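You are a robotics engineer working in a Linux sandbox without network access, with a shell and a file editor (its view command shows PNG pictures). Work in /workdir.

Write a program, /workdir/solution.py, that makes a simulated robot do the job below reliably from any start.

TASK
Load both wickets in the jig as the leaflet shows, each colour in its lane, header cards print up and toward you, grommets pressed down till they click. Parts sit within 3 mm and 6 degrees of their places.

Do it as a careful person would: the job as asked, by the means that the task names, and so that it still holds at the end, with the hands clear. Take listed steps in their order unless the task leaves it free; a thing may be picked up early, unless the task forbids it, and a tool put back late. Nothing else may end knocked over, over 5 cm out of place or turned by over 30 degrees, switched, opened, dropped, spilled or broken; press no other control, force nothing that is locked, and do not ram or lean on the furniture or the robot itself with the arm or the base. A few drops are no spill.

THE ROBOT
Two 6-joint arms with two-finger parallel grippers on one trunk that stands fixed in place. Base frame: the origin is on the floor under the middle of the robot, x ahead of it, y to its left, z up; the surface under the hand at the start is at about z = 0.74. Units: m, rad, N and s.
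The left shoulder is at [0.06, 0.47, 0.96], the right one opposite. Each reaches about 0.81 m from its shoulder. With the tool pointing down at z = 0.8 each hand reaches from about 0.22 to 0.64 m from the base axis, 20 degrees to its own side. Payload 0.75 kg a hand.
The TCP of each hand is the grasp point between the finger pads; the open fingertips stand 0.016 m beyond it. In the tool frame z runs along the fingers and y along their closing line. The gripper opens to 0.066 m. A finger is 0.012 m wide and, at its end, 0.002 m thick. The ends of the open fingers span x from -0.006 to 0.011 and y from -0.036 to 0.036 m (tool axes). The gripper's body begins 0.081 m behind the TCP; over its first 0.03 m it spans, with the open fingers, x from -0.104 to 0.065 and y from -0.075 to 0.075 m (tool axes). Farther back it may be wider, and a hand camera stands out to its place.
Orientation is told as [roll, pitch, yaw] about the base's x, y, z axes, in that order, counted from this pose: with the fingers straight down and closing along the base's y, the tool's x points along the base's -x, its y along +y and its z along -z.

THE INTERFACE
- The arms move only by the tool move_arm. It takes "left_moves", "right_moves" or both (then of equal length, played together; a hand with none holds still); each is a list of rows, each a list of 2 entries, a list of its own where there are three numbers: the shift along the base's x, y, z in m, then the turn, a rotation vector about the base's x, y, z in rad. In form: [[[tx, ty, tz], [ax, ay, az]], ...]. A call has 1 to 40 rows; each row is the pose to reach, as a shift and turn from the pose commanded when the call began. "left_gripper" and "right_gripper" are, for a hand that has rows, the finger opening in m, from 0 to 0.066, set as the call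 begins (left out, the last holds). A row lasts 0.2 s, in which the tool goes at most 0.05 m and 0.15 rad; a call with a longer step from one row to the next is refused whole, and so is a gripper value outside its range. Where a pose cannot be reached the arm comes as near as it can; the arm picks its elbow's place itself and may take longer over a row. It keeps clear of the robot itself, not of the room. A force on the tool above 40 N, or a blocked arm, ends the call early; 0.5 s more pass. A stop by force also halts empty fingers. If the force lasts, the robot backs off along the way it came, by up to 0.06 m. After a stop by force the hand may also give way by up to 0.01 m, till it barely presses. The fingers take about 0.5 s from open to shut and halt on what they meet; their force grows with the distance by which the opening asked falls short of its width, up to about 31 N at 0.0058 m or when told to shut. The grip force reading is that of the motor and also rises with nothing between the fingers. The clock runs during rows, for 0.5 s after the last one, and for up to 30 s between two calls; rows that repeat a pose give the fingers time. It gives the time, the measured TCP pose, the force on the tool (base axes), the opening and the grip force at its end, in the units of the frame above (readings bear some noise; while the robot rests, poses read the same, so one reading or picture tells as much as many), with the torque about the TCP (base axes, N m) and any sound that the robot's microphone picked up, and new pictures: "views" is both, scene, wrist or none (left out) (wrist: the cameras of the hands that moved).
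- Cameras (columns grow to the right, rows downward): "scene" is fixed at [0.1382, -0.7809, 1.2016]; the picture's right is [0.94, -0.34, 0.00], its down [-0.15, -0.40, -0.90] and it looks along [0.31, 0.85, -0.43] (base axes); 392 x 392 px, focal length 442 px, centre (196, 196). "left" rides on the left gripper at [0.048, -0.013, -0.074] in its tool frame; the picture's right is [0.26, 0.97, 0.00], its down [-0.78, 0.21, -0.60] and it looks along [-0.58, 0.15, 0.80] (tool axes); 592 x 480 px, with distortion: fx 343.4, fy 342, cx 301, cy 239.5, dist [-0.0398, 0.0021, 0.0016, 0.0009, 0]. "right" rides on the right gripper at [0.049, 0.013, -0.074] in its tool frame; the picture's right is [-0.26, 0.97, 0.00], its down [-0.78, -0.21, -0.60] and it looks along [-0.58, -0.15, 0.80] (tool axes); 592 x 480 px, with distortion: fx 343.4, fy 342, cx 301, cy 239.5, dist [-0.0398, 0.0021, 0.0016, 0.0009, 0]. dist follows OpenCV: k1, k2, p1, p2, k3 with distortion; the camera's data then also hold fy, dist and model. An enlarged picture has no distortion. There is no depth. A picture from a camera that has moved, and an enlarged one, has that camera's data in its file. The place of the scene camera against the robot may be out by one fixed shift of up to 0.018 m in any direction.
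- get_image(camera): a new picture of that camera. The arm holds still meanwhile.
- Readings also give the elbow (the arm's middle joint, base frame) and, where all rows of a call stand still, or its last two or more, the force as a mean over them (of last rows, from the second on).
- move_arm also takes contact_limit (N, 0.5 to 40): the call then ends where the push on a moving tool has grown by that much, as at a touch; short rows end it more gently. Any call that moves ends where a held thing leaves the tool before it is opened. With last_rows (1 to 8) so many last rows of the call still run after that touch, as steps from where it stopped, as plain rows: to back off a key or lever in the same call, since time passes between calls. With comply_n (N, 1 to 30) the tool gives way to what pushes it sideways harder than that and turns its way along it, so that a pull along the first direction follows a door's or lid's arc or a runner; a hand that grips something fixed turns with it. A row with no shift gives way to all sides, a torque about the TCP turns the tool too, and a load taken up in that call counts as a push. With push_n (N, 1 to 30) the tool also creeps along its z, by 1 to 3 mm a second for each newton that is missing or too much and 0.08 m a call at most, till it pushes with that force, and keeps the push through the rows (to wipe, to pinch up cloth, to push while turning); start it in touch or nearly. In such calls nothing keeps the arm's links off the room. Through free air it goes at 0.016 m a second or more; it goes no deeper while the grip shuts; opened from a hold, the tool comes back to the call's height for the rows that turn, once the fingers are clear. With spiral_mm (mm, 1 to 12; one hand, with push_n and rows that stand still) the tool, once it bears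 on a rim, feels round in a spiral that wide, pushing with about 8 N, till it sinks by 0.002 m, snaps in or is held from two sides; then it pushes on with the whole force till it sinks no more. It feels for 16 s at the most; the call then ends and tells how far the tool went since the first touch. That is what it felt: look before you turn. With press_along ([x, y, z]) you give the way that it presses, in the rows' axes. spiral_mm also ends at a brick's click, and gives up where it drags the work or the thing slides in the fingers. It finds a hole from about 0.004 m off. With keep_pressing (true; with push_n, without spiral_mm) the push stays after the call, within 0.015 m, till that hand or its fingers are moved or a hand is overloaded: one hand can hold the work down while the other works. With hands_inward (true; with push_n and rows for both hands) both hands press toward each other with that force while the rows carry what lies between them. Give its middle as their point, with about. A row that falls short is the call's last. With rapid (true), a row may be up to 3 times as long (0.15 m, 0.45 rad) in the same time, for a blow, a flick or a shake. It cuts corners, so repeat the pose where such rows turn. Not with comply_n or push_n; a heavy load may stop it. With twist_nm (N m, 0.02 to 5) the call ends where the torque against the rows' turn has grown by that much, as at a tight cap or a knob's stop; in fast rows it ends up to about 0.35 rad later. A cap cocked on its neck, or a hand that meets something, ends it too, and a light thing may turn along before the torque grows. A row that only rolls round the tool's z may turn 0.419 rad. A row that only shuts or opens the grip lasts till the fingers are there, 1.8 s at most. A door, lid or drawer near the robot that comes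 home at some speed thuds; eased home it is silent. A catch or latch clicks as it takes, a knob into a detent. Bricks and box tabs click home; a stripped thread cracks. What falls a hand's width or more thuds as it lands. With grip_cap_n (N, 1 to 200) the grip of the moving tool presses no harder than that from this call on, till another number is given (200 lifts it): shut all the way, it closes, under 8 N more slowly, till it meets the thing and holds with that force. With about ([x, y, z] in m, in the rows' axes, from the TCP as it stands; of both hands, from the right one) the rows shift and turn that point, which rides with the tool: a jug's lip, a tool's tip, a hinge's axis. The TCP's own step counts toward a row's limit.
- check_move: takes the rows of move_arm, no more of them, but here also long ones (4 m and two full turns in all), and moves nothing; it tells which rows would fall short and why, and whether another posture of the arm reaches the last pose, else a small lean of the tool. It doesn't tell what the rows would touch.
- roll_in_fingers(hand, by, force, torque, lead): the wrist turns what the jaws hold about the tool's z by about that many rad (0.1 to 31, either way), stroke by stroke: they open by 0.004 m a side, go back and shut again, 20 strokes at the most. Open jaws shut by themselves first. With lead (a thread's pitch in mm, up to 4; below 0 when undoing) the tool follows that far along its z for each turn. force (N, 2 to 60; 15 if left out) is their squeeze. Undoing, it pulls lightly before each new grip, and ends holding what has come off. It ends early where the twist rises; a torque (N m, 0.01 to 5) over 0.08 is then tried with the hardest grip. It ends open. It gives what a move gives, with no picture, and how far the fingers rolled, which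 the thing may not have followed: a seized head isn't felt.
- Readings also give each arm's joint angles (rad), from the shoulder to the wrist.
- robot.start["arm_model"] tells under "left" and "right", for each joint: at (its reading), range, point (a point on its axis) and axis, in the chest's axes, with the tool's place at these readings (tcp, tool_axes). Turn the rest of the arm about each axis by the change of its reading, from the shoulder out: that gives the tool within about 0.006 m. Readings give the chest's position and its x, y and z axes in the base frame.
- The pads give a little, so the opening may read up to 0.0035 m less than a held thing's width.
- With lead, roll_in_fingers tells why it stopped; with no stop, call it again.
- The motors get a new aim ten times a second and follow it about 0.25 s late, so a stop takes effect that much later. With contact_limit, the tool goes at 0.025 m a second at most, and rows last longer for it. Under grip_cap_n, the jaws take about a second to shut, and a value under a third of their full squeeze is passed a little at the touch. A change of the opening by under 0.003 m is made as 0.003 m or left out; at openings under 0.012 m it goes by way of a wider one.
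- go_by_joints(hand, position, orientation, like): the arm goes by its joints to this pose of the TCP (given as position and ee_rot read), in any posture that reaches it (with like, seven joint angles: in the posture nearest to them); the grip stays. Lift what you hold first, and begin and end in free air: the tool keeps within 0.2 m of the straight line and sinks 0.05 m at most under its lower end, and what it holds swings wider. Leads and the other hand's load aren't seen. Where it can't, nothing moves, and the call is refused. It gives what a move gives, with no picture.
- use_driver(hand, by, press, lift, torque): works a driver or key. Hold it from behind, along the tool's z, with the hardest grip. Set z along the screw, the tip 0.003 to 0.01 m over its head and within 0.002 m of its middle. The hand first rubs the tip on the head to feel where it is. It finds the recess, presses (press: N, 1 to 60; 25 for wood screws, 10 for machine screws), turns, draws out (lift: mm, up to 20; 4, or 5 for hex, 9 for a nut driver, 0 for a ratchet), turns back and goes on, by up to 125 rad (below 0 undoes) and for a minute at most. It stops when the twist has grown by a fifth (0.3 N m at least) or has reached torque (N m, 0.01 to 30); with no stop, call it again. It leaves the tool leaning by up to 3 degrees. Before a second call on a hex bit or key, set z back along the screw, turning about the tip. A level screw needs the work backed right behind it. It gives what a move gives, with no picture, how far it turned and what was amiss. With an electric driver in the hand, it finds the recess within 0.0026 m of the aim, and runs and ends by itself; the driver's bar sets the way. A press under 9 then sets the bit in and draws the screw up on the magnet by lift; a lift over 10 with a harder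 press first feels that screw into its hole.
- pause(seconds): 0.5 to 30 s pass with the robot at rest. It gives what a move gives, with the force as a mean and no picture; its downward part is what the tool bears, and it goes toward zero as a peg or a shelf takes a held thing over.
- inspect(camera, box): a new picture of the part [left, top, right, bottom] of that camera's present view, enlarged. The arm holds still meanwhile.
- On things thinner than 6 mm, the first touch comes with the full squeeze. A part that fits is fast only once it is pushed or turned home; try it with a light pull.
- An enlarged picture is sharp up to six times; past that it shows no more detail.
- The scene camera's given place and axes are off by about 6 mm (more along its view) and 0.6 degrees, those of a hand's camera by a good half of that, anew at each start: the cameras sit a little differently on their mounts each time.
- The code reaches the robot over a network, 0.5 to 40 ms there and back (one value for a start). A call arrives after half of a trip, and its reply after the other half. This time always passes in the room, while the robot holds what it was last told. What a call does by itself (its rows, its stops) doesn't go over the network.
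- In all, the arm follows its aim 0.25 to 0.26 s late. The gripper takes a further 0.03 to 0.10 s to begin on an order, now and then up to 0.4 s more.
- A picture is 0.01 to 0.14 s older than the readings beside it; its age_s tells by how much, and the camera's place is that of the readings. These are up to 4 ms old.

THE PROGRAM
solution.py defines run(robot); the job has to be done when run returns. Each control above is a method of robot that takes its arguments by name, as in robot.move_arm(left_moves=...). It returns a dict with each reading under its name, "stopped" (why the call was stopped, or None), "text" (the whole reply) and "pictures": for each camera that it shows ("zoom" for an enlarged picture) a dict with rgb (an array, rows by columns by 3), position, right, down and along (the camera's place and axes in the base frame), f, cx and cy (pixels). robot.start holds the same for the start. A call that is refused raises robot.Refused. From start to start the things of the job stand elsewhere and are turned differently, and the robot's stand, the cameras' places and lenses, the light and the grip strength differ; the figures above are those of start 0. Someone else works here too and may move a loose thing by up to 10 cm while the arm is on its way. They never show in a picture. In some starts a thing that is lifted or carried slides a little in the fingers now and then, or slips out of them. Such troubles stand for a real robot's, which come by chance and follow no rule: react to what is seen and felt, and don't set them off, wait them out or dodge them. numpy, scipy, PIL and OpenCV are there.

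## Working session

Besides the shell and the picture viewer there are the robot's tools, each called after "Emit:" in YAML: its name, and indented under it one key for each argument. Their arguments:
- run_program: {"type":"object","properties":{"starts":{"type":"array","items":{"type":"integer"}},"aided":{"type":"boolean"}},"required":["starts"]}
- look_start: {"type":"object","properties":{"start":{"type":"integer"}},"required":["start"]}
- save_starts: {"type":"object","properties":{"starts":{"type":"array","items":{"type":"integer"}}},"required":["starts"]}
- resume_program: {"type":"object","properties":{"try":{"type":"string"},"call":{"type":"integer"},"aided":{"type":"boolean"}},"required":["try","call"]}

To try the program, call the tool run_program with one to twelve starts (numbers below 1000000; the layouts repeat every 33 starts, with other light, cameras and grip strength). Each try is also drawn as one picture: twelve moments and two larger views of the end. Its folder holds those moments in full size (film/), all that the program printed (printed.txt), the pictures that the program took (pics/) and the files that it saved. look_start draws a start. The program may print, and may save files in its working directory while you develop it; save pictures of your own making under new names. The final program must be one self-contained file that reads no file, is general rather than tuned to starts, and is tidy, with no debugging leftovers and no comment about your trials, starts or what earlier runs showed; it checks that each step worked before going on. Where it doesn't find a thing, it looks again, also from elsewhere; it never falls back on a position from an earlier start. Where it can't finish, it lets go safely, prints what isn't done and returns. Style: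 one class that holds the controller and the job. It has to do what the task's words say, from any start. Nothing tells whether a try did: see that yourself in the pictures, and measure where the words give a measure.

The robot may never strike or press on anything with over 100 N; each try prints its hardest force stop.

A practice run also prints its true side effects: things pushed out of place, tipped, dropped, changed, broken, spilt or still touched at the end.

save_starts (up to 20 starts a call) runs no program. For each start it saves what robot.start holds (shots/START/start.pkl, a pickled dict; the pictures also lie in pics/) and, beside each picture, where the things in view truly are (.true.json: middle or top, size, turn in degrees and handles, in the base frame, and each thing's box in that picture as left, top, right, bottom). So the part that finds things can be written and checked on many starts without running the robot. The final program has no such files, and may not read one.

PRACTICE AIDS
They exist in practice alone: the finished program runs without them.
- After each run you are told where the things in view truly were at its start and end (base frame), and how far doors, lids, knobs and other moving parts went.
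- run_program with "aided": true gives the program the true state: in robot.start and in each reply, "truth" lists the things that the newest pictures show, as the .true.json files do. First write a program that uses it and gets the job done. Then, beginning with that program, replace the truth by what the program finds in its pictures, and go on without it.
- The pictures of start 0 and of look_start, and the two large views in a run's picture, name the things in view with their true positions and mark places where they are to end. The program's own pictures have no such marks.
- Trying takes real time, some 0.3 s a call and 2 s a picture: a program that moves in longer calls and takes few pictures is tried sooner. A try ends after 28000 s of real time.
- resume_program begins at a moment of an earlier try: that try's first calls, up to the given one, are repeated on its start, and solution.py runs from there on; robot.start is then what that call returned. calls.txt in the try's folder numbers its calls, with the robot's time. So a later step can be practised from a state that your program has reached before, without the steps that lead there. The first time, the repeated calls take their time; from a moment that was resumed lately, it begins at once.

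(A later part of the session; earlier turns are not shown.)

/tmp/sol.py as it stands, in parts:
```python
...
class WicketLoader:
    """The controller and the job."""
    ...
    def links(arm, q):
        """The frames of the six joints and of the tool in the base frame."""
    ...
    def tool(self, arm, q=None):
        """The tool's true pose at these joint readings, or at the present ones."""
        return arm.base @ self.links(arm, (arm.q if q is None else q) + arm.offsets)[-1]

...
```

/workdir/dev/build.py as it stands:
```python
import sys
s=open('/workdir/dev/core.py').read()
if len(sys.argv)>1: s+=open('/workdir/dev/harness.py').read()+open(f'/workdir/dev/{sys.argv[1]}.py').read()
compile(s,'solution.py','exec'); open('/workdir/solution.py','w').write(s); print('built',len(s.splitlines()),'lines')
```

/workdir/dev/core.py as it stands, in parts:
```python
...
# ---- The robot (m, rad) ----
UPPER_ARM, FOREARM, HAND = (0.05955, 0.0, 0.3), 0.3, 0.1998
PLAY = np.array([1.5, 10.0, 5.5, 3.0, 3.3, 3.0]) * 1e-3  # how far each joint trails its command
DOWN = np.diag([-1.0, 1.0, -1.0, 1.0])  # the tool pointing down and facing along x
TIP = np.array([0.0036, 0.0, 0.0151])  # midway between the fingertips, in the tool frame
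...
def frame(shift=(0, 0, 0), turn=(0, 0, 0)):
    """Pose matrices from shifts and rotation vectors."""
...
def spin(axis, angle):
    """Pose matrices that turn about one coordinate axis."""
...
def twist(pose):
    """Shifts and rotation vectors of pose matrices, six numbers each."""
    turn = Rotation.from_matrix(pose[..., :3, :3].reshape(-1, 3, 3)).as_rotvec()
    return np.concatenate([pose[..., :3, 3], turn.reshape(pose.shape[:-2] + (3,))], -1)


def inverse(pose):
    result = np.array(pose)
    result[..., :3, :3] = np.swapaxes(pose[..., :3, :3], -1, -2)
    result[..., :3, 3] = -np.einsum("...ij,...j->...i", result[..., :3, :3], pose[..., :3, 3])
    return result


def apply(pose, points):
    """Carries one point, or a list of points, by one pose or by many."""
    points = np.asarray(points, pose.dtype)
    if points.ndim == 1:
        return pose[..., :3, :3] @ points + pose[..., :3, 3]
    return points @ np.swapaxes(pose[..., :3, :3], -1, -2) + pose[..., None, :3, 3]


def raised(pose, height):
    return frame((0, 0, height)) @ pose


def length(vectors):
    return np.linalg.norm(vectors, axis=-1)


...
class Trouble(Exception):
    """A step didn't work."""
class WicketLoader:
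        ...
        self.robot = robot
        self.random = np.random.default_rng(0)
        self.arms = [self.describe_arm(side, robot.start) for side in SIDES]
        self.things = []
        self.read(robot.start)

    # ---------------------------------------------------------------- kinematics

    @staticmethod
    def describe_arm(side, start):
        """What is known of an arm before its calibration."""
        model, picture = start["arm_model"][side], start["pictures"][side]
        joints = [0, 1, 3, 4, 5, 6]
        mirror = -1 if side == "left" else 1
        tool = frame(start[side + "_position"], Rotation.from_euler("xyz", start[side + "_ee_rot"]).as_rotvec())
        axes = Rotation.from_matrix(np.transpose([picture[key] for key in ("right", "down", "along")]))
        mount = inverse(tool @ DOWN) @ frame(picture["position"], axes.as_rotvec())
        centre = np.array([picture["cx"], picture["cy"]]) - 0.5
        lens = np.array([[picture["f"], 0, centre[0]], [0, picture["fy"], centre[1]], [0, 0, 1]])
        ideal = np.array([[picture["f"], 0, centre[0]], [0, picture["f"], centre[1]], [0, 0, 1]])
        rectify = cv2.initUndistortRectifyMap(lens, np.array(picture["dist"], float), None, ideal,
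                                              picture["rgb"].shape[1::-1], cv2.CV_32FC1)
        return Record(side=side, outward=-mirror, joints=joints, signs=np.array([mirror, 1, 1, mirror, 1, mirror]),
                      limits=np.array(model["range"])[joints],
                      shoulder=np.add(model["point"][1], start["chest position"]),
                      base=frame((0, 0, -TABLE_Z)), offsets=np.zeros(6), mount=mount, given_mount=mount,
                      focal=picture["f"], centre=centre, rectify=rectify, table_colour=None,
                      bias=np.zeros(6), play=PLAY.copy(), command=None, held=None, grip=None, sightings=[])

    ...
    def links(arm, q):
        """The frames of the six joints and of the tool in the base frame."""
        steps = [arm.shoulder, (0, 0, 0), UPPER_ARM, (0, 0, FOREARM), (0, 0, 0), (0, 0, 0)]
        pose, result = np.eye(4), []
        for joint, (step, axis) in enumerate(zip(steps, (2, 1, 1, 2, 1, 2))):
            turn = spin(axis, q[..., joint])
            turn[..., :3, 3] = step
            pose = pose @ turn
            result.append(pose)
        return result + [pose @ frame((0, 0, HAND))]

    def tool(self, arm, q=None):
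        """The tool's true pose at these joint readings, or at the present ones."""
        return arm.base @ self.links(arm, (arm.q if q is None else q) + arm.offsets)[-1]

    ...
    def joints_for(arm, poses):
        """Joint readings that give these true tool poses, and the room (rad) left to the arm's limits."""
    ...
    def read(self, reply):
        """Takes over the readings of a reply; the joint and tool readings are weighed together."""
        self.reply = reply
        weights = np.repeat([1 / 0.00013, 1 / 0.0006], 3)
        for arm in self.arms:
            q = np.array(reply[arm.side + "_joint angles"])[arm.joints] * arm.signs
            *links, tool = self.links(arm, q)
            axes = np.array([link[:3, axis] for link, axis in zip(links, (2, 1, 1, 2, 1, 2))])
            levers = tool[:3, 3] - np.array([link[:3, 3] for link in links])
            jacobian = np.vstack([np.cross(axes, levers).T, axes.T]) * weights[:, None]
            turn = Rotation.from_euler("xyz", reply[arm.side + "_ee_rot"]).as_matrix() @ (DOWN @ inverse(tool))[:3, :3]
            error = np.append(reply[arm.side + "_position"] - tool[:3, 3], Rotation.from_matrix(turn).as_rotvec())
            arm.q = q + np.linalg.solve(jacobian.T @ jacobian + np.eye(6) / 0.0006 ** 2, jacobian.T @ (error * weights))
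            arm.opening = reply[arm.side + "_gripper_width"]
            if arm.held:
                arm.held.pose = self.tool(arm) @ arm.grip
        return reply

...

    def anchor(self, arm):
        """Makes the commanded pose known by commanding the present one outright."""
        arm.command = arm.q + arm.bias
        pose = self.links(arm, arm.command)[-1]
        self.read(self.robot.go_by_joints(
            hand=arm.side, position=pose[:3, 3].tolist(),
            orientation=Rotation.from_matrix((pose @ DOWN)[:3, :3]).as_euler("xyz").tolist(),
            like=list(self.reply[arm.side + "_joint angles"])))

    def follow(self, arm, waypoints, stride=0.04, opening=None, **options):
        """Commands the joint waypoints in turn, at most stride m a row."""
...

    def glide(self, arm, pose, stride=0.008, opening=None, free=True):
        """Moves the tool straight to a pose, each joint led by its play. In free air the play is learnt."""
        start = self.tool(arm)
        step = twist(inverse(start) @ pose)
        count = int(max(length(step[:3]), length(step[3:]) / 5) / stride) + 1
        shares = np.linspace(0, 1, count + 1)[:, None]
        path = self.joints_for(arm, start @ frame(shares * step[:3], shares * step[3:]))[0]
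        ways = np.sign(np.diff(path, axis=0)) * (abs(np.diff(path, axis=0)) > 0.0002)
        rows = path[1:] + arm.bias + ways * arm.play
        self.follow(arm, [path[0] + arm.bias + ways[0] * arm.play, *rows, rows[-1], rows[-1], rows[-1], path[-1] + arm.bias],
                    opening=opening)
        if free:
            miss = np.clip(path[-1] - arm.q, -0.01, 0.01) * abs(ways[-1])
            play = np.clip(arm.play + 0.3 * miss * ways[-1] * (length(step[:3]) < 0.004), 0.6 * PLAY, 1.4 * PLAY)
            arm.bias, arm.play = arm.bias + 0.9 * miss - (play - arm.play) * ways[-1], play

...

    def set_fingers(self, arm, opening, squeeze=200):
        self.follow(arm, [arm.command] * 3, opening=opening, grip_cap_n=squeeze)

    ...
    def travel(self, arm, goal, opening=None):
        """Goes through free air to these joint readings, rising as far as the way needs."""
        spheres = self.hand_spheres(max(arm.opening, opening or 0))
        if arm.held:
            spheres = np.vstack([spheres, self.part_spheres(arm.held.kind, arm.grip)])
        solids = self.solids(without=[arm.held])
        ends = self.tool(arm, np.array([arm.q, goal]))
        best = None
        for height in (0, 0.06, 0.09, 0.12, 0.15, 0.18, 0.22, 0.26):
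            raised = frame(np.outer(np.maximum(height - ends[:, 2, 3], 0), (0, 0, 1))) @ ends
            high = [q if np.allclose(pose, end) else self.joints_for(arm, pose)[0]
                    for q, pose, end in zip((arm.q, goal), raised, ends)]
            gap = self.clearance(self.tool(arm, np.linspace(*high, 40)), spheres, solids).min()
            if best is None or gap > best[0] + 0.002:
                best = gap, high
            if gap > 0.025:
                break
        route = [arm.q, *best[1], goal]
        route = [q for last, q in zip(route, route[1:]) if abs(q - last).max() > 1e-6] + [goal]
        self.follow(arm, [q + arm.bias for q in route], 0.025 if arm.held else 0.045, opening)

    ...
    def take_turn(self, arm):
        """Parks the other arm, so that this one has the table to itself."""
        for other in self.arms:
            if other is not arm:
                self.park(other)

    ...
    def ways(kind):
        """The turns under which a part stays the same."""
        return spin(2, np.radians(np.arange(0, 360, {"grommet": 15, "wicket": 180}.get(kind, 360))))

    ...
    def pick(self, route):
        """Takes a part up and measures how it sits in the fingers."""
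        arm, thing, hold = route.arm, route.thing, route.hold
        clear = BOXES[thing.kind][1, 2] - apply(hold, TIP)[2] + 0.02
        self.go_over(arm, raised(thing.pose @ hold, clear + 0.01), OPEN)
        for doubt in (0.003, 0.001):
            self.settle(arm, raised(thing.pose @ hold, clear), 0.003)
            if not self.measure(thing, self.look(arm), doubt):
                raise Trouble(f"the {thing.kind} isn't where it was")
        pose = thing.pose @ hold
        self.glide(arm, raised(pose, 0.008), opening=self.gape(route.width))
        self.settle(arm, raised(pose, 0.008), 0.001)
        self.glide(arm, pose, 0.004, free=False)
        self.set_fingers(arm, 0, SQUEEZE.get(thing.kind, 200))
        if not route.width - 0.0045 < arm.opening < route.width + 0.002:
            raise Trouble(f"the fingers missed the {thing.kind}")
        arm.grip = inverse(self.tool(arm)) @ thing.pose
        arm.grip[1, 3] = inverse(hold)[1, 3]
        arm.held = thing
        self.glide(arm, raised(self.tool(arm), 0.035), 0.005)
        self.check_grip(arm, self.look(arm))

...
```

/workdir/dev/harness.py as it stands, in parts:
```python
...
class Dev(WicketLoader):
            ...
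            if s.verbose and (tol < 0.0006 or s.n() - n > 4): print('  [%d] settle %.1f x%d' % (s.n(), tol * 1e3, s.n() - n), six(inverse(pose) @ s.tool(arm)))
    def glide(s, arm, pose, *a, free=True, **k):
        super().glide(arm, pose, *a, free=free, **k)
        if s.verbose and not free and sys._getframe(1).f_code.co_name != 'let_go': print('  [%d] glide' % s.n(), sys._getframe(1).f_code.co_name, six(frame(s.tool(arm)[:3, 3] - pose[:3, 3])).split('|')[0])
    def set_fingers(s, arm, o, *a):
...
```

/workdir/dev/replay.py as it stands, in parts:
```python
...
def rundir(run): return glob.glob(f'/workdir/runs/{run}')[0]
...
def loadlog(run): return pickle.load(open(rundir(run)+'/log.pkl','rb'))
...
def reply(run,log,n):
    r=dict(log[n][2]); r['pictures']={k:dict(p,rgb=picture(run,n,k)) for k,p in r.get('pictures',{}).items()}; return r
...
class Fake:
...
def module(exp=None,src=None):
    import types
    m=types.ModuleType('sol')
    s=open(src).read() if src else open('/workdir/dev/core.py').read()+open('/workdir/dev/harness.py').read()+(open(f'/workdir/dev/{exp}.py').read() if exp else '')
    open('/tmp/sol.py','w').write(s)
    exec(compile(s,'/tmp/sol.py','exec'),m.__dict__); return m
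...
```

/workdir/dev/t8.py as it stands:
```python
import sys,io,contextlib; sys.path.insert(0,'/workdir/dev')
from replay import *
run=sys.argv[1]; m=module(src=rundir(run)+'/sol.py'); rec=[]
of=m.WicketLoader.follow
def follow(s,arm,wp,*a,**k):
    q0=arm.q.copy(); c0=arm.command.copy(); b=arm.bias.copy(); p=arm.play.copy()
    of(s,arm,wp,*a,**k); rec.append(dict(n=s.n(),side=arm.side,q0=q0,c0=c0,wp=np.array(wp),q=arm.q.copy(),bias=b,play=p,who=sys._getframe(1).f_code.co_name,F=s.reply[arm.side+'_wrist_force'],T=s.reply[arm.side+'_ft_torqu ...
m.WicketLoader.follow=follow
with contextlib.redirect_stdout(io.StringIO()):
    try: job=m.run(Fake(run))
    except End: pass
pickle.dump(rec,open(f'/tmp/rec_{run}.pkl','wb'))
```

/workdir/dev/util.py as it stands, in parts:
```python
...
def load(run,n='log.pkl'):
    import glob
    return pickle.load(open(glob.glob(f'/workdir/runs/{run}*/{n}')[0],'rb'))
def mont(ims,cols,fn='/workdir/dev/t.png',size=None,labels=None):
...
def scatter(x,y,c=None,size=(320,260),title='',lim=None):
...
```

Emit:
run_program:
  starts: [16,4]
  aided: true

```text
start 16: the program ran to its end; ended at 392 s after 184 calls; force stops 0; side effects: none; picture: runs/017_start16/film.png
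truly, at the start (base frame, m): wire wicket middle [0.484, 0.156, 0.786], turned -61.0 degrees; backing card middle [0.524, 0.347, 0.756], turned -92.0 degrees; blue bag wad middle [0.371, 0.202, 0.747], turned -12.0 degrees; blue bag wad middle [0.549, 0.459, 0.747], turned 102.0 degrees; header card middle [0.676, 0.342, 0.756], turned -92.0 degrees; wire wicket middle [0.634, -0.117, 0.786], turned -115.0 degrees; backing card middle [0.386, -0.351, 0.756], turned -88.0 degrees; pink bag wad middle [0.35, -0.169, 0.747], turned -99.0 degrees; pink bag wad middle [0.399, -0.268, 0.747], turned -92.0 degrees; header card middle [0.538, -0.346, 0.756], turned -88.0 degrees; rubber grommet middle [0.626, -0.022, 0.746], turned 160.0 degrees; rubber grommet middle [0.645, 0.118, 0.746], turned -171.0 degrees; rubber grommet middle [0.6, -0.295, 0.746], turned -13.0 degrees; rubber grommet middle [0.431, -0.435, 0.746], turned -143.0 degrees; wire holder middle [0.484, 0.156, 0.753], turned -61.0 degrees; card rest middle [0.433, -0.349, 0.747], turned -88.0 degrees
truly, at the end (base frame, m): wire wicket middle [0.484, 0.156, 0.786], turned -61.0 degrees; backing card middle [0.524, 0.347, 0.756], turned -92.0 degrees; blue bag wad middle [0.371, 0.202, 0.747], turned -12.0 degrees; blue bag wad middle [0.549, 0.459, 0.747], turned 102.0 degrees; header card middle [0.676, 0.342, 0.756], turned -92.0 degrees; backing card middle [0.386, -0.351, 0.756], turned -88.0 degrees; pink bag wad middle [0.35, -0.169, 0.747], turned -99.0 degrees; pink bag wad middle [0.399, -0.268, 0.747], turned -92.0 degrees; header card middle [0.538, -0.346, 0.756], turned -88.0 degrees; rubber grommet middle [0.626, -0.022, 0.746], turned 160.0 degrees; rubber grommet middle [0.645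, 0.118, 0.746], turned -171.0 degrees; rubber grommet middle [0.6, -0.295, 0.746], turned -13.0 degrees; card rest middle [0.433, -0.349, 0.747], turned -88.0 degrees; wire holder middle [0.634, -0.117, 0.753], turned -115.0 degrees; wire holder middle [0.484, 0.156, 0.753], turned -61.0 degrees; card rest middle [0.571, 0.346, 0.747], turned -92.0 degrees
calls 185 real 92 s robot 392 s

start 4: the program ran to its end; ended at 393 s after 184 calls; force stops 0; side effects: none; picture: runs/017_start4/film.png
truly, at the start (base frame, m): wire wicket middle [0.469, 0.063, 0.786], turned -101.0 degrees; backing card middle [0.348, 0.245, 0.756], turned -90.0 degrees; blue bag wad middle [0.307, 0.074, 0.747], turned -85.0 degrees; blue bag wad middle [0.342, 0.17, 0.747], turned -88.0 degrees; header card middle [0.5, 0.245, 0.756], turned -90.0 degrees; wire wicket middle [0.454, -0.239, 0.786], turned -83.0 degrees; backing card middle [0.323, -0.445, 0.756], turned -77.0 degrees; pink bag wad middle [0.309, -0.29, 0.747], turned -68.0 degrees; pink bag wad middle [0.596, -0.491, 0.747], turned 17.0 degrees; header card middle [0.471, -0.411, 0.756], turned -77.0 degrees; rubber grommet middle [0.529, 0.152, 0.746], turned -70.0 degrees; rubber grommet middle [0.517, -0.318, 0.746], turned 35.0 degrees; wire holder middle [0.469, 0.063, 0.753], turned -101.0 degrees; wire holder middle [0.454, -0.239, 0.753], turned -83.0 degrees; card rest middle [0.369, -0.435, 0.747], turned -77.0 degrees; card rest middle [0.395, 0.245, 0.747], turned -90.0 degrees
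truly, at the end (base frame, m): wire wicket middle [0.469, 0.063, 0.786], turned -101.0 degrees; backing card middle [0.348, 0.245, 0.756], turned -90.0 degrees; blue bag wad middle [0.307, 0.074, 0.747], turned -85.0 degrees; blue bag wad middle [0.342, 0.17, 0.747], turned -88.0 degrees; header card middle [0.5, 0.245, 0.756], turned -90.0 degrees; wire wicket middle [0.454, -0.239, 0.786], turned -83.0 degrees; backing card middle [0.323, -0.445, 0.756], turned -77.0 degrees; pink bag wad middle [0.309, -0.29, 0.747], turned -68.0 degrees; pink bag wad middle [0.596, -0.491, 0.747], turned 17.0 degrees; header card middle [0.471, -0.411, 0.756], turned -77.0 degrees; rubber grommet middle [0.529, 0.152, 0.746], turned -70.0 degrees; rubber grommet middle [0.564, -0.146, 0.746], turned -86.0 degrees; rubber grommet middle [0.517, -0.318, 0.746], turned 35.0 degrees; wire holder middle [0.454, -0.239, 0.753], turned -83.0 degrees; wire holder middle [0.469, 0.063, 0.753], turned -101.0 degrees; card rest middle [0.369, -0.435, 0.747], turned -77.0 degrees
calls 185 real 93 s robot 392 s
```

```bash
cd /workdir/dev && cat > t10.py <<'E'
from replay import *
m=module('e1'); f=lambda v:' '.join('%5.1f'%(x*1e3) for x in v)
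for run in ['017_start16','017_start4']:
    D=loadlog(run); E=D['extra']; job=m.WicketLoader(Fake(run))
    for dith in (True,False):
        S=[(e['q']-e['q0'])*e['way'] for e in E if e['dither']==dith and e['k']>=2]
        print(run,dith,'step mean',f(np.mean(S,0)),'sd',f(np.std(S,0)))
    for arm in job.arms:
      if run.endswith('16') and arm.side=='left':
        for n in range(1,11):
            R=[e for e in E if e['side']==arm.side and e['n']==n]
            up=np.mean([e['c']-e['q'] for e in R[1:4]],0); dn=np.mean([e['c']-e['q'] for e in R[5:]],0)
            print('D' if R[0]['dither'] else '-',' '.join('%5.2f'%x for x in R[0]['q'][1:5]),'bias',f((up+dn)/2),'play',f((up-dn)/2*R[0]['way']))
      else:
        L=[]
        for n in range(1,11):
            R=[e for e in E if e['side']==arm.side and e['n']==n]
            if not R[0]['dither']: continue
            up=np.mean([e['c']-e['q'] for e in R[1:4]],0); dn=np.mean([e['c']-e['q'] for e in R[5:]],0); L.append(np.r_[(up+dn)/2,(up-dn)/2*R[0]['way']])
        print(arm.side,'mean',f(np.mean(L,0)),'\n      sd',f(np.std(L,0)))
E
python t10.py
```

```text
017_start16 True step mean   1.2   1.6   1.2   1.9   2.2   1.5 sd   1.1   1.4   2.6   4.1   4.3   4.5
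017_start16 False step mean   1.3   1.7   2.1   1.9   2.0   1.2 sd   1.5   1.8   2.1   3.2   2.7   1.8
D -0.04  2.39 -0.66  0.36 bias   0.6 -10.2  -6.2  -7.4  -2.7   5.4 play   0.8   7.9   4.0   6.5  -0.8   7.8
D  0.16  2.12 -0.04  0.52 bias  -0.8 -13.9  -7.4   3.3  -2.5  -5.5 play   1.1  11.7   1.8  -0.8   1.6  -0.0
-  0.89  0.80  0.01  1.48 bias   0.4 -26.1  -4.3  -0.5  -1.4  -0.1 play   2.5  14.5   1.2   2.8  -1.0   1.4
D  0.62  1.44  0.63  0.84 bias  -1.0 -21.6  -5.3   5.2  -1.7  -3.5 play   1.9  13.3   3.4   1.3   1.4   0.9
D  0.43  1.76  0.41  0.49 bias  -0.0 -19.2  -8.2   0.7   0.2   1.0 play   1.7  13.5   1.1  -0.1  -4.0   1.9
-  0.55  1.45 -0.06  1.25 bias  -1.6 -20.4  -7.0  -0.2   1.1  -3.8 play   1.1  14.8  -0.4   0.8   5.0   1.7
D  0.11  2.12  0.37  0.98 bias  -1.2 -14.5  -5.0   0.9   0.7   0.2 play   1.8  10.1   2.3   1.3  -0.7   0.2
D  0.06  2.23 -0.10  0.43 bias  -1.3 -15.7  -4.5   3.5  -1.4  -6.1 play   0.3  10.1   3.5   6.1   1.5  -6.4
-  0.08  2.15  0.02  1.03 bias  -2.3 -17.4  -3.9   0.3   0.9  -2.6 play   1.7   8.3   4.7   0.1   0.9   3.3
D  0.47  1.57  0.06  0.76 bias  -1.4 -20.2  -7.1   2.8   0.4  -5.8 play   0.3  13.6   2.1   2.9   0.4  -2.0
right mean  -1.2 -18.1  -6.0  -2.1  -2.0   0.1   1.9  11.6   1.9   1.2  -0.4   1.7 
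      sd   0.8   4.5   2.6   2.3   2.6   1.9   0.4   2.1   2.2   1.3   1.7   1.4
017_start4 True step mean   1.4   2.1   1.6   2.4   0.6   2.0 sd   1.2   1.5   1.8   3.4   2.9   4.4
017_start4 False step mean   1.7   1.4   1.7   1.8   1.8   0.6 sd   1.7   1.2   1.6   2.6   2.1   1.5
left mean  -0.2 -16.5  -5.6   0.5  -1.5  -0.7   1.2  11.0   3.6   3.2   1.1   2.3 
      sd   0.7   3.8   0.7   2.9   1.8   1.1   1.2   2.2   0.9   3.4   1.3   3.9
right mean  -1.3 -17.7  -5.8  -0.9  -2.0  -1.0   2.5  12.7   1.6   0.8  -0.6   1.7 
      sd   1.2   4.3   1.1   1.4   1.7   1.9   0.7   2.6   2.1   0.8   2.2   1.7
```

```bash
cd /workdir/dev && cat > t11.py <<'E'
from replay import *
from util import scatter
m=module('e1'); f=lambda v:' '.join('%5.1f'%(x*1e3) for x in v)
def jac(job,arm,q):
    *links,tool=job.links(arm,q); axes=np.array([l[:3,a] for l,a in zip(links,(2,1,1,2,1,2))]); lev=tool[:3,3]-np.array([l[:3,3] for l in links])
    return np.vstack([np.cross(axes,lev).T,axes.T])
if __name__=='__main__':
  run='017_start16'; D=loadlog(run); E=D['extra']; job=m.WicketLoader(Fake(run)); A={a.side:a for a in job.arms}
  tau=np.array([-jac(job,A[e['side']],e['q']).T@np.r_[e['F'],e['T']] for e in E]); lead=np.array([e['c']-e['q'] for e in E])*1e3
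  ims=[scatter(lead[:,j],tau[:,j],[int(e['way'][j]>0) for e in E],size=(300,220),title='j%d'%j) for j in range(6)]
  ims+=[scatter([(e['q']-e['q0'])[j]*e['way'][j]*1e3 for e in E if e['k']>0],[tau[i,j]*e['way'][j] for i,e in enumerate(E) if e['k']>0],size=(300,220),title='step j%d'%j) for j in (2,3,4)]
  mont(ims,3)
E
python t11.py
```

```text
(no output)
```

View /workdir/dev/t.png

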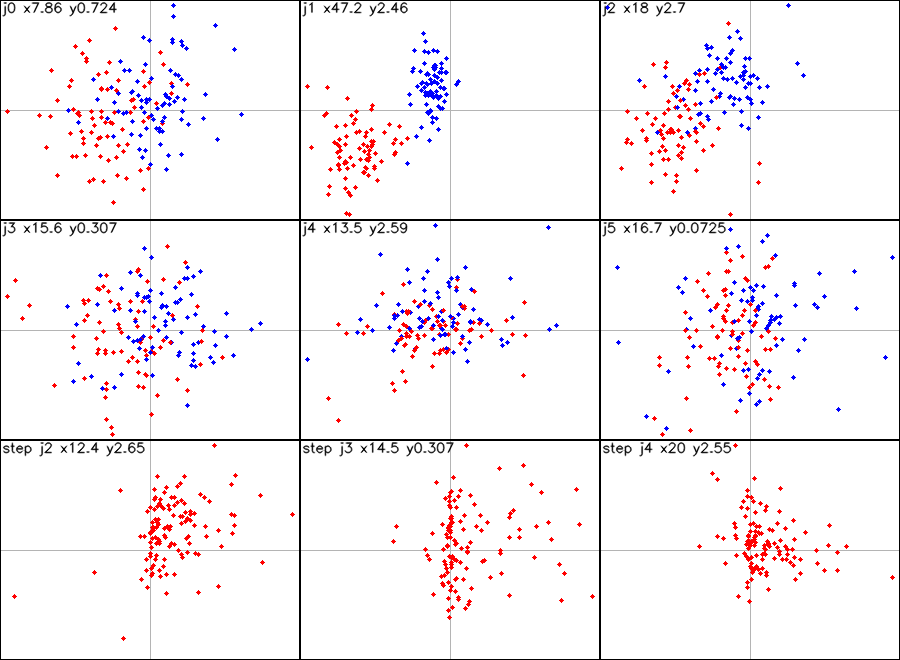

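```bash
cd /workdir && python - <<'E'
s=open('dev/core.py').read()
s=s.replace('''PLAY = np.array([1.5, 10.0, 5.5, 3.0, 3.3, 3.0]) * 1e-3  # how far each joint trails its command
''','''# How far a joint's command must lead its reading against its load and its friction, at lift angles 0 and 1.
SAG = np.array([[0, -13.5, -5.5, 0, -1.5, 0], [0, -27.5, -5.5, 0, -1.5, 0]]) * 1e-3
PLAY = np.array([[1.5, 10, 2.5, 1.5, 1.5, 1.5], [1.5, 16, 2.5, 1.5, 1.5, 1.5]]) * 1e-3
''')
s=s.replace("bias=np.zeros(6), play=PLAY.copy(), command=None,","command=None, ways=np.zeros(6),")
a=s.index("        self.reply = reply\n"); b=s.index("            turn = Rotation.from_euler(\"xyz\", reply")
s=s[:a]+'''        self.reply = reply
        weights = np.repeat([1 / 0.00013, 1 / 0.0006], 3)
        for arm in self.arms:
            q = np.array(reply[arm.side + "_joint angles"])[arm.joints] * arm.signs
            tool, jacobian = self.links(arm, q)[-1], self.jacobian(arm, q) * weights[:, None]
'''+s[b:]
s=s.replace('''    def tool(self, arm, q=None):''','''    def jacobian(self, arm, q, point=(0, 0, 0)):
        """How a point of the tool shifts and the tool turns with each joint, in the base frame."""
        *links, tool = self.links(arm, q)
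        axes = np.array([link[:3, axis] for link, axis in zip(links, JOINT_AXES)])
        levers = apply(tool, point) - np.array([link[:3, 3] for link in links])
        return np.vstack([np.cross(axes, levers).T, axes.T])

    def tool(self, arm, q=None):''')
s=s.replace("enumerate(zip(steps, (2, 1, 1, 2, 1, 2)))","enumerate(zip(steps, JOINT_AXES))")
s=s.replace("UPPER_ARM, FOREARM, HAND = (0.05955, 0.0, 0.3), 0.3, 0.1998","UPPER_ARM, FOREARM, HAND, JOINT_AXES = (0.05955, 0.0, 0.3), 0.3, 0.1998, (2, 1, 1, 2, 1, 2)")
s=s.replace('''    def anchor(self, arm):
        """Makes the commanded pose known by commanding the present one outright."""
        arm.command = arm.q + arm.bias
''','''    @staticmethod
    def lead(q, ways):
        """How far the command must be ahead of joints that move these ways."""
        sag, play = (table[0] + np.clip(q[1], -0.3, 1.2) * (table[1] - table[0]) for table in (SAG, PLAY))
        return sag + ways * play

    def anchor(self, arm):
        """Makes the commanded pose known by commanding the present one outright."""
        arm.ways = np.zeros(6)
        arm.command = arm.q + self.lead(arm.q, arm.ways)
''')
a=s.index("    def glide("); b=s.index("    def set_fingers")
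s=s[:a]+'''    def commands(self, arm, path, extra=0.0):
        """The commands that take the joints from where they are through these readings."""
        commands = []
        for last, q in zip([arm.q, *path], path):
            arm.ways = np.where(abs(q - last) > 0.0003, np.sign(q - last), arm.ways)
            commands += [last + self.lead(last, arm.ways) + extra] * (not commands) + [q + self.lead(q, arm.ways) + extra]
        return commands

    def glide(self, arm, pose, stride=0.008, opening=None):
        """Moves the tool straight to a pose."""
        start = self.tool(arm)
        step = twist(inverse(start) @ pose)
        count = int(max(length(step[:3]), length(step[3:]) / 5) / stride) + 1
        shares = np.arange(1, count + 1)[:, None] / count
        path = self.joints_for(arm, start @ frame(shares * step[:3], shares * step[3:]))[0]
        extra = np.clip(arm.command - arm.q - self.lead(arm.q, arm.ways), -0.012, 0.012)
        commands = self.commands(arm, path, extra)
        self.follow(arm, commands + commands[-1:] * 3, opening=opening)

    def settle(self, arm, pose, tolerance, point=TIP):
        """Brings the tool to a pose in free air, till a point that rides with it is within a level tolerance.

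        The last of the way is made by the joints with little friction, at the price of a slight lean.
        """
        light, weights = [0, 3, 4, 5], np.array([1, 1, 0, 0.02, 0.02, 0.1])
        glides = 0
        for _ in range(20):
            tool = self.tool(arm)
            error = np.append(apply(pose, point) - apply(tool, point), twist(pose @ inverse(tool))[3:])
            if glides < 5 and (length(error[:3]) > 0.002 + tolerance or length(error[3:]) > 0.02):
                self.glide(arm, pose)
                glides += 1
            elif length(error[:2]) > tolerance:
                error = (error.reshape(2, 3) @ arm.base[:3, :3]).ravel()
                step = np.zeros(6)
                step[light] = np.linalg.lstsq((self.jacobian(arm, arm.q, point) * weights[:, None])[:, light], error * weights)[0]
                arm.ways = np.where(abs(step) > 0.0003, np.sign(step), arm.ways)
                self.follow(arm, [arm.command + 0.7 * np.clip(step, -0.02, 0.02)] * 2)
            else:
                return
        if length(error[:3]) > 0.003 + tolerance:
            raise Trouble(f"the {arm.side} arm stays off its aim")

'''+s[b:]
s=s.replace("[q + arm.bias for q in route], 0.025","self.commands(arm, route), 0.025")
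s=s.replace(", free=False","")
s=s.replace("error * weights)[0]","error * weights, None)[0]")
open('dev/core.py','w').write(s)
s=open('dev/harness.py').read()
s=s.replace("def glide(s, arm, pose, *a, free=True, **k):\n        super().glide(arm, pose, *a, free=free, **k)\n        if s.verbose and not free and sys._getframe(1).f_code.co_name != 'let_go'","def glide(s, arm, pose, *a, **k):\n        super().glide(arm, pose, *a, **k)\n        if s.verbose and a and a[0] < 0.0045")
open('dev/harness.py','w').write(s)
E
cat > dev/e3.py <<'E'
def experiment(job):
    rng=np.random.default_rng(1); job.verbose=False; R=[]
    for arm in job.arms: job.anchor(arm)
    for arm in job.arms:
        job.take_turn(arm); n=0
        while n<14:
            pose=frame((rng.uniform(.42,.56),arm.outward*rng.uniform(-.05,.2),0.15))@spin(2,rng.uniform(-.8,.8))@spin(1,-rng.uniform(-.1,.5))@DOWN
            if job.joints_for(arm,raised(pose,-0.03))[1]<0.0: continue
            n+=1; job.travel(arm,job.joints_for(arm,frame((-.03,0,.0))@pose)[0]); n0=job.n(); pt=TIP+(-0.077*(n%2),0,0)
            err=lambda P: list((apply(job.tool(arm),pt)-apply(P,pt))*1e3)
            job.settle(arm,pose,0.0005,pt); row=[job.n()-n0]+err(pose)+[np.degrees(length(twist(inverse(pose)@job.tool(arm))[3:]))]
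            P=raised(job.tool(arm),-0.006); job.glide(arm,P,0.002); row+=err(P)
            P=raised(P,-0.03); job.glide(arm,P,0.004); row+=err(P); R.append(row)
    R=np.array(R); np.set_printoptions(precision=1)
    print('calls',R[:,0].astype(int)); print('mean',R.mean(0)); print('rms',np.sqrt((R**2).mean(0))); print('max',abs(R).max(0))
E
python dev/build.py e3
```

```text
built 1279 lines
```

Emit:
run_program:
  starts: [4]
  aided: true

```text
start 4: the program ran to its end; ended at 444 s after 287 calls; force stops 0; side effects: none; picture: runs/018_start4/film.png
truly, at the start (base frame, m): wire wicket middle [0.469, 0.063, 0.786], turned -101.0 degrees; backing card middle [0.348, 0.245, 0.756], turned -90.0 degrees; blue bag wad middle [0.307, 0.074, 0.747], turned -85.0 degrees; blue bag wad middle [0.342, 0.17, 0.747], turned -88.0 degrees; header card middle [0.5, 0.245, 0.756], turned -90.0 degrees; wire wicket middle [0.454, -0.239, 0.786], turned -83.0 degrees; backing card middle [0.323, -0.445, 0.756], turned -77.0 degrees; pink bag wad middle [0.309, -0.29, 0.747], turned -68.0 degrees; pink bag wad middle [0.596, -0.491, 0.747], turned 17.0 degrees; header card middle [0.471, -0.411, 0.756], turned -77.0 degrees; rubber grommet middle [0.529, 0.152, 0.746], turned -70.0 degrees; rubber grommet middle [0.517, -0.318, 0.746], turned 35.0 degrees; wire holder middle [0.469, 0.063, 0.753], turned -101.0 degrees; wire holder middle [0.454, -0.239, 0.753], turned -83.0 degrees; card rest middle [0.369, -0.435, 0.747], turned -77.0 degrees; card rest middle [0.395, 0.245, 0.747], turned -90.0 degrees
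truly, at the end (base frame, m): wire wicket middle [0.469, 0.063, 0.786], turned -101.0 degrees; backing card middle [0.348, 0.245, 0.756], turned -90.0 degrees; blue bag wad middle [0.307, 0.074, 0.747], turned -85.0 degrees; blue bag wad middle [0.342, 0.17, 0.747], turned -88.0 degrees; header card middle [0.5, 0.245, 0.756], turned -90.0 degrees; wire wicket middle [0.454, -0.239, 0.786], turned -83.0 degrees; backing card middle [0.323, -0.445, 0.756], turned -77.0 degrees; pink bag wad middle [0.309, -0.29, 0.747], turned -68.0 degrees; pink bag wad middle [0.596, -0.491, 0.747], turned 17.0 degrees; header card middle [0.471, -0.411, 0.756], turned -77.0 degrees; rubber grommet middle [0.529, 0.152, 0.746], turned -70.0 degrees; rubber grommet middle [0.564, -0.146, 0.746], turned -86.0 degrees; wire holder middle [0.469, 0.063, 0.753], turned -101.0 degrees; wire holder middle [0.454, -0.239, 0.753], turned -83.0 degrees; leaflet middle [0.725, -0.068, 0.873], turned -82.0 degrees; card rest middle [0.395, 0.245, 0.747], turned -90.0 degrees
calls [ 3 13  2  6  1  3  2 19  8 10  7  4 13  4  2 10 20 20  2  2  4  4  3  3  4  7 14  9]
mean [ 7.1  0.   0.1 -0.3  0.3  0.7  0.1  1.9  0.1  0.3  0.5]
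rms [9.1 0.3 0.3 1.2 0.4 1.  0.7 2.4 0.7 0.8 1.5]
max [20.   1.2  1.   3.3  0.8  2.6  1.2  3.8  1.5  1.8  3.9]
calls 288 real 108 s robot 444 s
```

```bash
cd /workdir && python - <<'E'
s=open('dev/core.py').read()
s=s.replace('''        commands = self.commands(arm, path, extra)
        self.follow(arm, commands + commands[-1:] * 3, opening=opening)
''','''        first, *commands = self.commands(arm, path, extra)
        hurried = commands + np.diff(path, axis=0, prepend=[arm.q]) * SLUGGISH
        self.follow(arm, [first, *hurried, commands[-1], commands[-1]], opening=opening)
''')
s=s.replace("DOWN = np.diag","SLUGGISH = np.array([0, 1.5, 0, 0, 0, 0])  # by how many rows each joint lags behind the others\nDOWN = np.diag")
open('dev/core.py','w').write(s)
E
cat > dev/e3.py <<'E'
def experiment(job):
    rng=np.random.default_rng(1); job.verbose=False; R=[]
    for arm in job.arms: job.anchor(arm)
    for arm in job.arms:
        job.take_turn(arm); n=0
        while n<8:
            pose=frame((rng.uniform(.42,.56),arm.outward*rng.uniform(-.05,.2),0.15))@spin(2,rng.uniform(-.8,.8))@spin(1,-rng.uniform(-.1,.5))@DOWN
            if job.joints_for(arm,raised(pose,-0.03))[1]<0.0: continue
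            n+=1
            for tau in (0,1.5,3):
                SLUGGISH[1]=tau
                job.travel(arm,job.joints_for(arm,frame((-.03,0,.003))@pose)[0]); n0=job.n(); pt=TIP+(-0.077*(n%2),0,0)
                err=lambda P: list((apply(job.tool(arm),pt)-apply(P,pt))*1e3)
                job.settle(arm,pose,0.0006,pt); row=[tau,job.n()-n0]+err(pose)
                P=raised(job.tool(arm),-0.005); q0=arm.q; job.glide(arm,P,0.001); row+=err(P)+list((arm.q-job.joints_for(arm,P)[0])[[1,2,4]]*1e3)
                job.follow(arm,[arm.command]*8); row+=err(P)
                P=raised(job.tool(arm),-0.02); job.glide(arm,P,0.004); row+=err(P); R.append(row)
    R=np.array(R); np.set_printoptions(precision=1); job.extra=R
    for tau in (0,1.5,3):
        S=R[R[:,0]==tau]; print('mean',S.mean(0)); print('sd  ',S.std(0))
E
python dev/build.py e3
```

```text
built 1286 lines
```

Emit:
run_program:
  starts: [4]
  aided: true

```text
start 4: the program ran to its end; ended at 356 s after 242 calls; force stops 0; side effects: none; picture: runs/019_start4/film.png
truly, at the start (base frame, m): wire wicket middle [0.469, 0.063, 0.786], turned -101.0 degrees; backing card middle [0.348, 0.245, 0.756], turned -90.0 degrees; blue bag wad middle [0.307, 0.074, 0.747], turned -85.0 degrees; blue bag wad middle [0.342, 0.17, 0.747], turned -88.0 degrees; header card middle [0.5, 0.245, 0.756], turned -90.0 degrees; wire wicket middle [0.454, -0.239, 0.786], turned -83.0 degrees; backing card middle [0.323, -0.445, 0.756], turned -77.0 degrees; pink bag wad middle [0.309, -0.29, 0.747], turned -68.0 degrees; pink bag wad middle [0.596, -0.491, 0.747], turned 17.0 degrees; header card middle [0.471, -0.411, 0.756], turned -77.0 degrees; rubber grommet middle [0.529, 0.152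, 0.746], turned -70.0 degrees; rubber grommet middle [0.517, -0.318, 0.746], turned 35.0 degrees; wire holder middle [0.469, 0.063, 0.753], turned -101.0 degrees; wire holder middle [0.454, -0.239, 0.753], turned -83.0 degrees; card rest middle [0.369, -0.435, 0.747], turned -77.0 degrees; card rest middle [0.395, 0.245, 0.747], turned -90.0 degrees
truly, at the end (base frame, m): wire wicket middle [0.469, 0.063, 0.786], turned -101.0 degrees; backing card middle [0.348, 0.245, 0.756], turned -90.0 degrees; blue bag wad middle [0.307, 0.074, 0.747], turned -85.0 degrees; blue bag wad middle [0.342, 0.17, 0.747], turned -88.0 degrees; header card middle [0.5, 0.245, 0.756], turned -90.0 degrees; wire wicket middle [0.454, -0.239, 0.786], turned -83.0 degrees; backing card middle [0.323, -0.445, 0.756], turned -77.0 degrees; pink bag wad middle [0.309, -0.29, 0.747], turned -68.0 degrees; pink bag wad middle [0.596, -0.491, 0.747], turned 17.0 degrees; header card middle [0.471, -0.411, 0.756], turned -77.0 degrees; rubber grommet middle [0.529, 0.152, 0.746], turned -70.0 degrees; wire holder middle [0.469, 0.063, 0.753], turned -101.0 degrees; card rest middle [0.395, 0.245, 0.747], turned -90.0 degrees; leaflet middle [0.725, -0.068, 0.873], turned -82.0 degrees; card rest middle [0.369, -0.435, 0.747], turned -77.0 degrees; wire holder middle [0.454, -0.239, 0.753], turned -83.0 degrees
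Traceback (most recent call last):
  File "solution.py", line 1261, in run
    try: experiment(job)
         ~~~~~~~~~~^^^^^
  File "solution.py", line 1280, in experiment
    job.settle(arm,pose,0.0006,pt); row=[tau,job.n()-n0]+err(pose)
    ~~~~~~~~~~^^^^^^^^^^^^^^^^^^^^
  File "solution.py", line 1250, in settle
    try: return super().settle(arm, pose, tol, *a)
                ~~~~~~~~~~~~~~^^^^^^^^^^^^^^^^^^^^
  File "solution.py", line 423, in settle
    raise Trouble(f"the {arm.side} arm stays off its aim")
<run_path>.Trouble: the left arm stays off its aim

calls 243 real 93 s robot 356 s
```

```bash
cd /workdir/dev && sed 's/job.verbose=False; R=\[\]/job.verbose=False; R=job.R=[]/' ../solution.py > ../runs/019_start4/sol.py && cat > t12.py <<'E'
import io,contextlib
from replay import *
m=module(src=rundir('019_start4')+'/sol.py')
with contextlib.redirect_stdout(io.StringIO()): job=m.run(Fake('019_start4'))
R=np.array(job.R); np.set_printoptions(precision=1,suppress=True,linewidth=200); print(len(R))
for tau in (0,1.5,3):
    S=R[R[:,0]==tau]; print('mean',S.mean(0)); print('sd  ',S.std(0))
print(R[R[:,0]==0])
E
python t12.py; python t8.py 019_start4; cat > t9.py <<'E'
import pickle,sys,numpy as np
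rec=pickle.load(open(f'/tmp/rec_{sys.argv[1]}.pkl','rb'))
f=lambda v:' '.join('%5.1f'%(x*1e3) for x in v)
for r in rec:
    if int(sys.argv[2])<=r['n']<=int(sys.argv[3]):
        print(r['n'],r['who'][:4],'cmd',f(r['wp'][-1]-r['c0']),'| got',f(r['q']-r['q0']),'| lead',f(r['wp'][-1]-r['q']))
E
sed -i "s/; b=arm.bias.copy(); p=arm.play.copy()//; s/bias=b,play=p,//" t8.py; python t8.py 019_start4; python t9.py 019_start4 221 231
```

```text
17
mean [ 0.   5.  -0.2 -0.   1.3  0.9 -0.8  1.9 -2.5 -0.3 -3.8  0.8 -0.6  1.4  0.5 -0.1  1.8]
sd   [0.  2.5 0.3 0.2 3.5 0.7 0.4 1.7 3.8 4.9 3.2 0.7 0.4 1.7 0.4 0.7 1.4]
mean [  1.5  11.7   0.   -0.2 -11.4   0.3  -0.4   2.9  -7.    4.   -2.2   0.2  -0.2   2.6   0.4  -0.3   1.5]
sd   [0.  3.2 0.3 0.2 3.3 0.7 0.8 3.3 6.6 8.7 5.5 0.6 0.7 3.5 0.4 0.3 2.4]
mean [  3.   10.   -0.2  -0.1 -20.9   0.3  -0.2   3.5  -5.   -2.2   3.9   0.3  -0.2   3.3   0.1   0.4  -2.3]
sd   [0.  3.  0.1 0.3 2.5 0.4 0.5 1.3 1.9 2.2 1.8 0.4 0.5 1.2 0.3 0.5 3. ]
[[ 0.   2.  -0.5 -0.2 -1.   1.4 -1.   2.9 -1.2 -5.2 -0.1  1.2 -0.8  2.3  1.  -0.5  0.9]
 [ 0.   5.   0.4  0.3  0.  -0.2 -0.7  0.5  0.7 -2.8  0.9 -0.3 -0.6  0.1  0.6 -0.9  3.1]
 [ 0.   2.  -0.5  0.2 -2.   1.8 -1.4  4.6 -4.9 -3.2 -4.7  1.6 -1.1  4.1  1.   1.1  0.6]
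 [ 0.   9.  -0.4 -0.3  1.7  1.5 -1.  -0.   1.4 -2.4 -5.9  1.4 -0.8 -0.5  0.  -0.2  3.2]
 [ 0.   5.  -0.3  0.   0.1  0.5 -0.   0.5 -1.3  2.8 -5.1  0.3  0.  -0.1  0.3 -0.2  3. ]
 [ 0.   7.  -0.  -0.1  8.8  0.7 -0.6  3.1 -9.8  9.3 -8.2  0.5 -0.4  2.7  0.1  0.4 -0.2]]
221 glid cmd   0.0 -11.3  89.3   0.0 -77.8  -3.1 | got   0.4  -5.5  81.0  -0.7 -72.6  -0.8 | lead   1.4 -40.0  -3.1   0.1  -3.0  -2.7
222 trav cmd -34.7 -193.0 267.5   5.1 -69.7 -35.8 | got -35.3 -196.7 270.0   1.0 -71.5 -34.6 | lead   2.0 -36.3  -5.5   4.2  -1.2  -3.9
223 glid cmd  37.1 235.7 -389.1   1.0 182.0  38.8 | got  36.7 372.9 -311.3   3.7 140.9  27.8 | lead   2.3 -173.5 -83.3   1.5  40.0   7.1
224 glid cmd  -2.6 -48.9  -9.5  -2.7  10.2   8.0 | got   0.1   3.3  34.6   1.5 -24.2  -0.2 | lead  -0.4 -225.8 -127.3  -2.8  74.4  15.3
225 glid cmd  -2.7  -0.0   0.0  -4.3   0.0   6.4 | got   0.5  -0.4   2.2  -0.8  -1.3   3.8 | lead  -3.6 -225.4 -129.5  -6.2  75.8  17.9
226 glid cmd  -3.2   0.0   0.0  -3.5  -0.0  -0.0 | got   0.0  -6.9  14.1  -0.2 -12.1   0.1 | lead  -6.9 -218.4 -143.7  -9.5  87.9  17.8
227 glid cmd  -3.3   0.0   0.0  -3.2   0.0   0.0 | got   0.1  -3.7   7.5   0.2  -5.1   1.9 | lead -10.2 -214.7 -151.2 -12.9  92.9  15.9
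228 sett cmd  -2.4   0.0   0.0  -2.7 -14.0  -5.9 | got   1.7   2.0  -3.5  -5.4   1.3   4.2 | lead -14.3 -216.8 -147.7 -10.1  77.7   5.8
229 sett cmd  -3.5   0.0   0.0   0.7 -14.0  -8.4 | got  -0.3  -6.9  13.9   0.5 -12.2   7.4 | lead -17.5 -209.9 -161.6 -10.0  75.9 -10.0
230 sett cmd  -3.1   0.0   0.0  -0.1 -14.0 -13.6 | got  -0.7   0.2   0.2  -0.3  -7.2   0.8 | lead -19.8 -210.1 -161.8  -9.8  69.1 -24.4
231 sett cmd  -2.6   0.0   0.0   0.2 -14.0 -14.0 | got  -0.6  -6.8  14.0  -5.1 -25.0 -10.4 | lead -21.8 -203.3 -175.8  -4.5  80.1 -28.0
```

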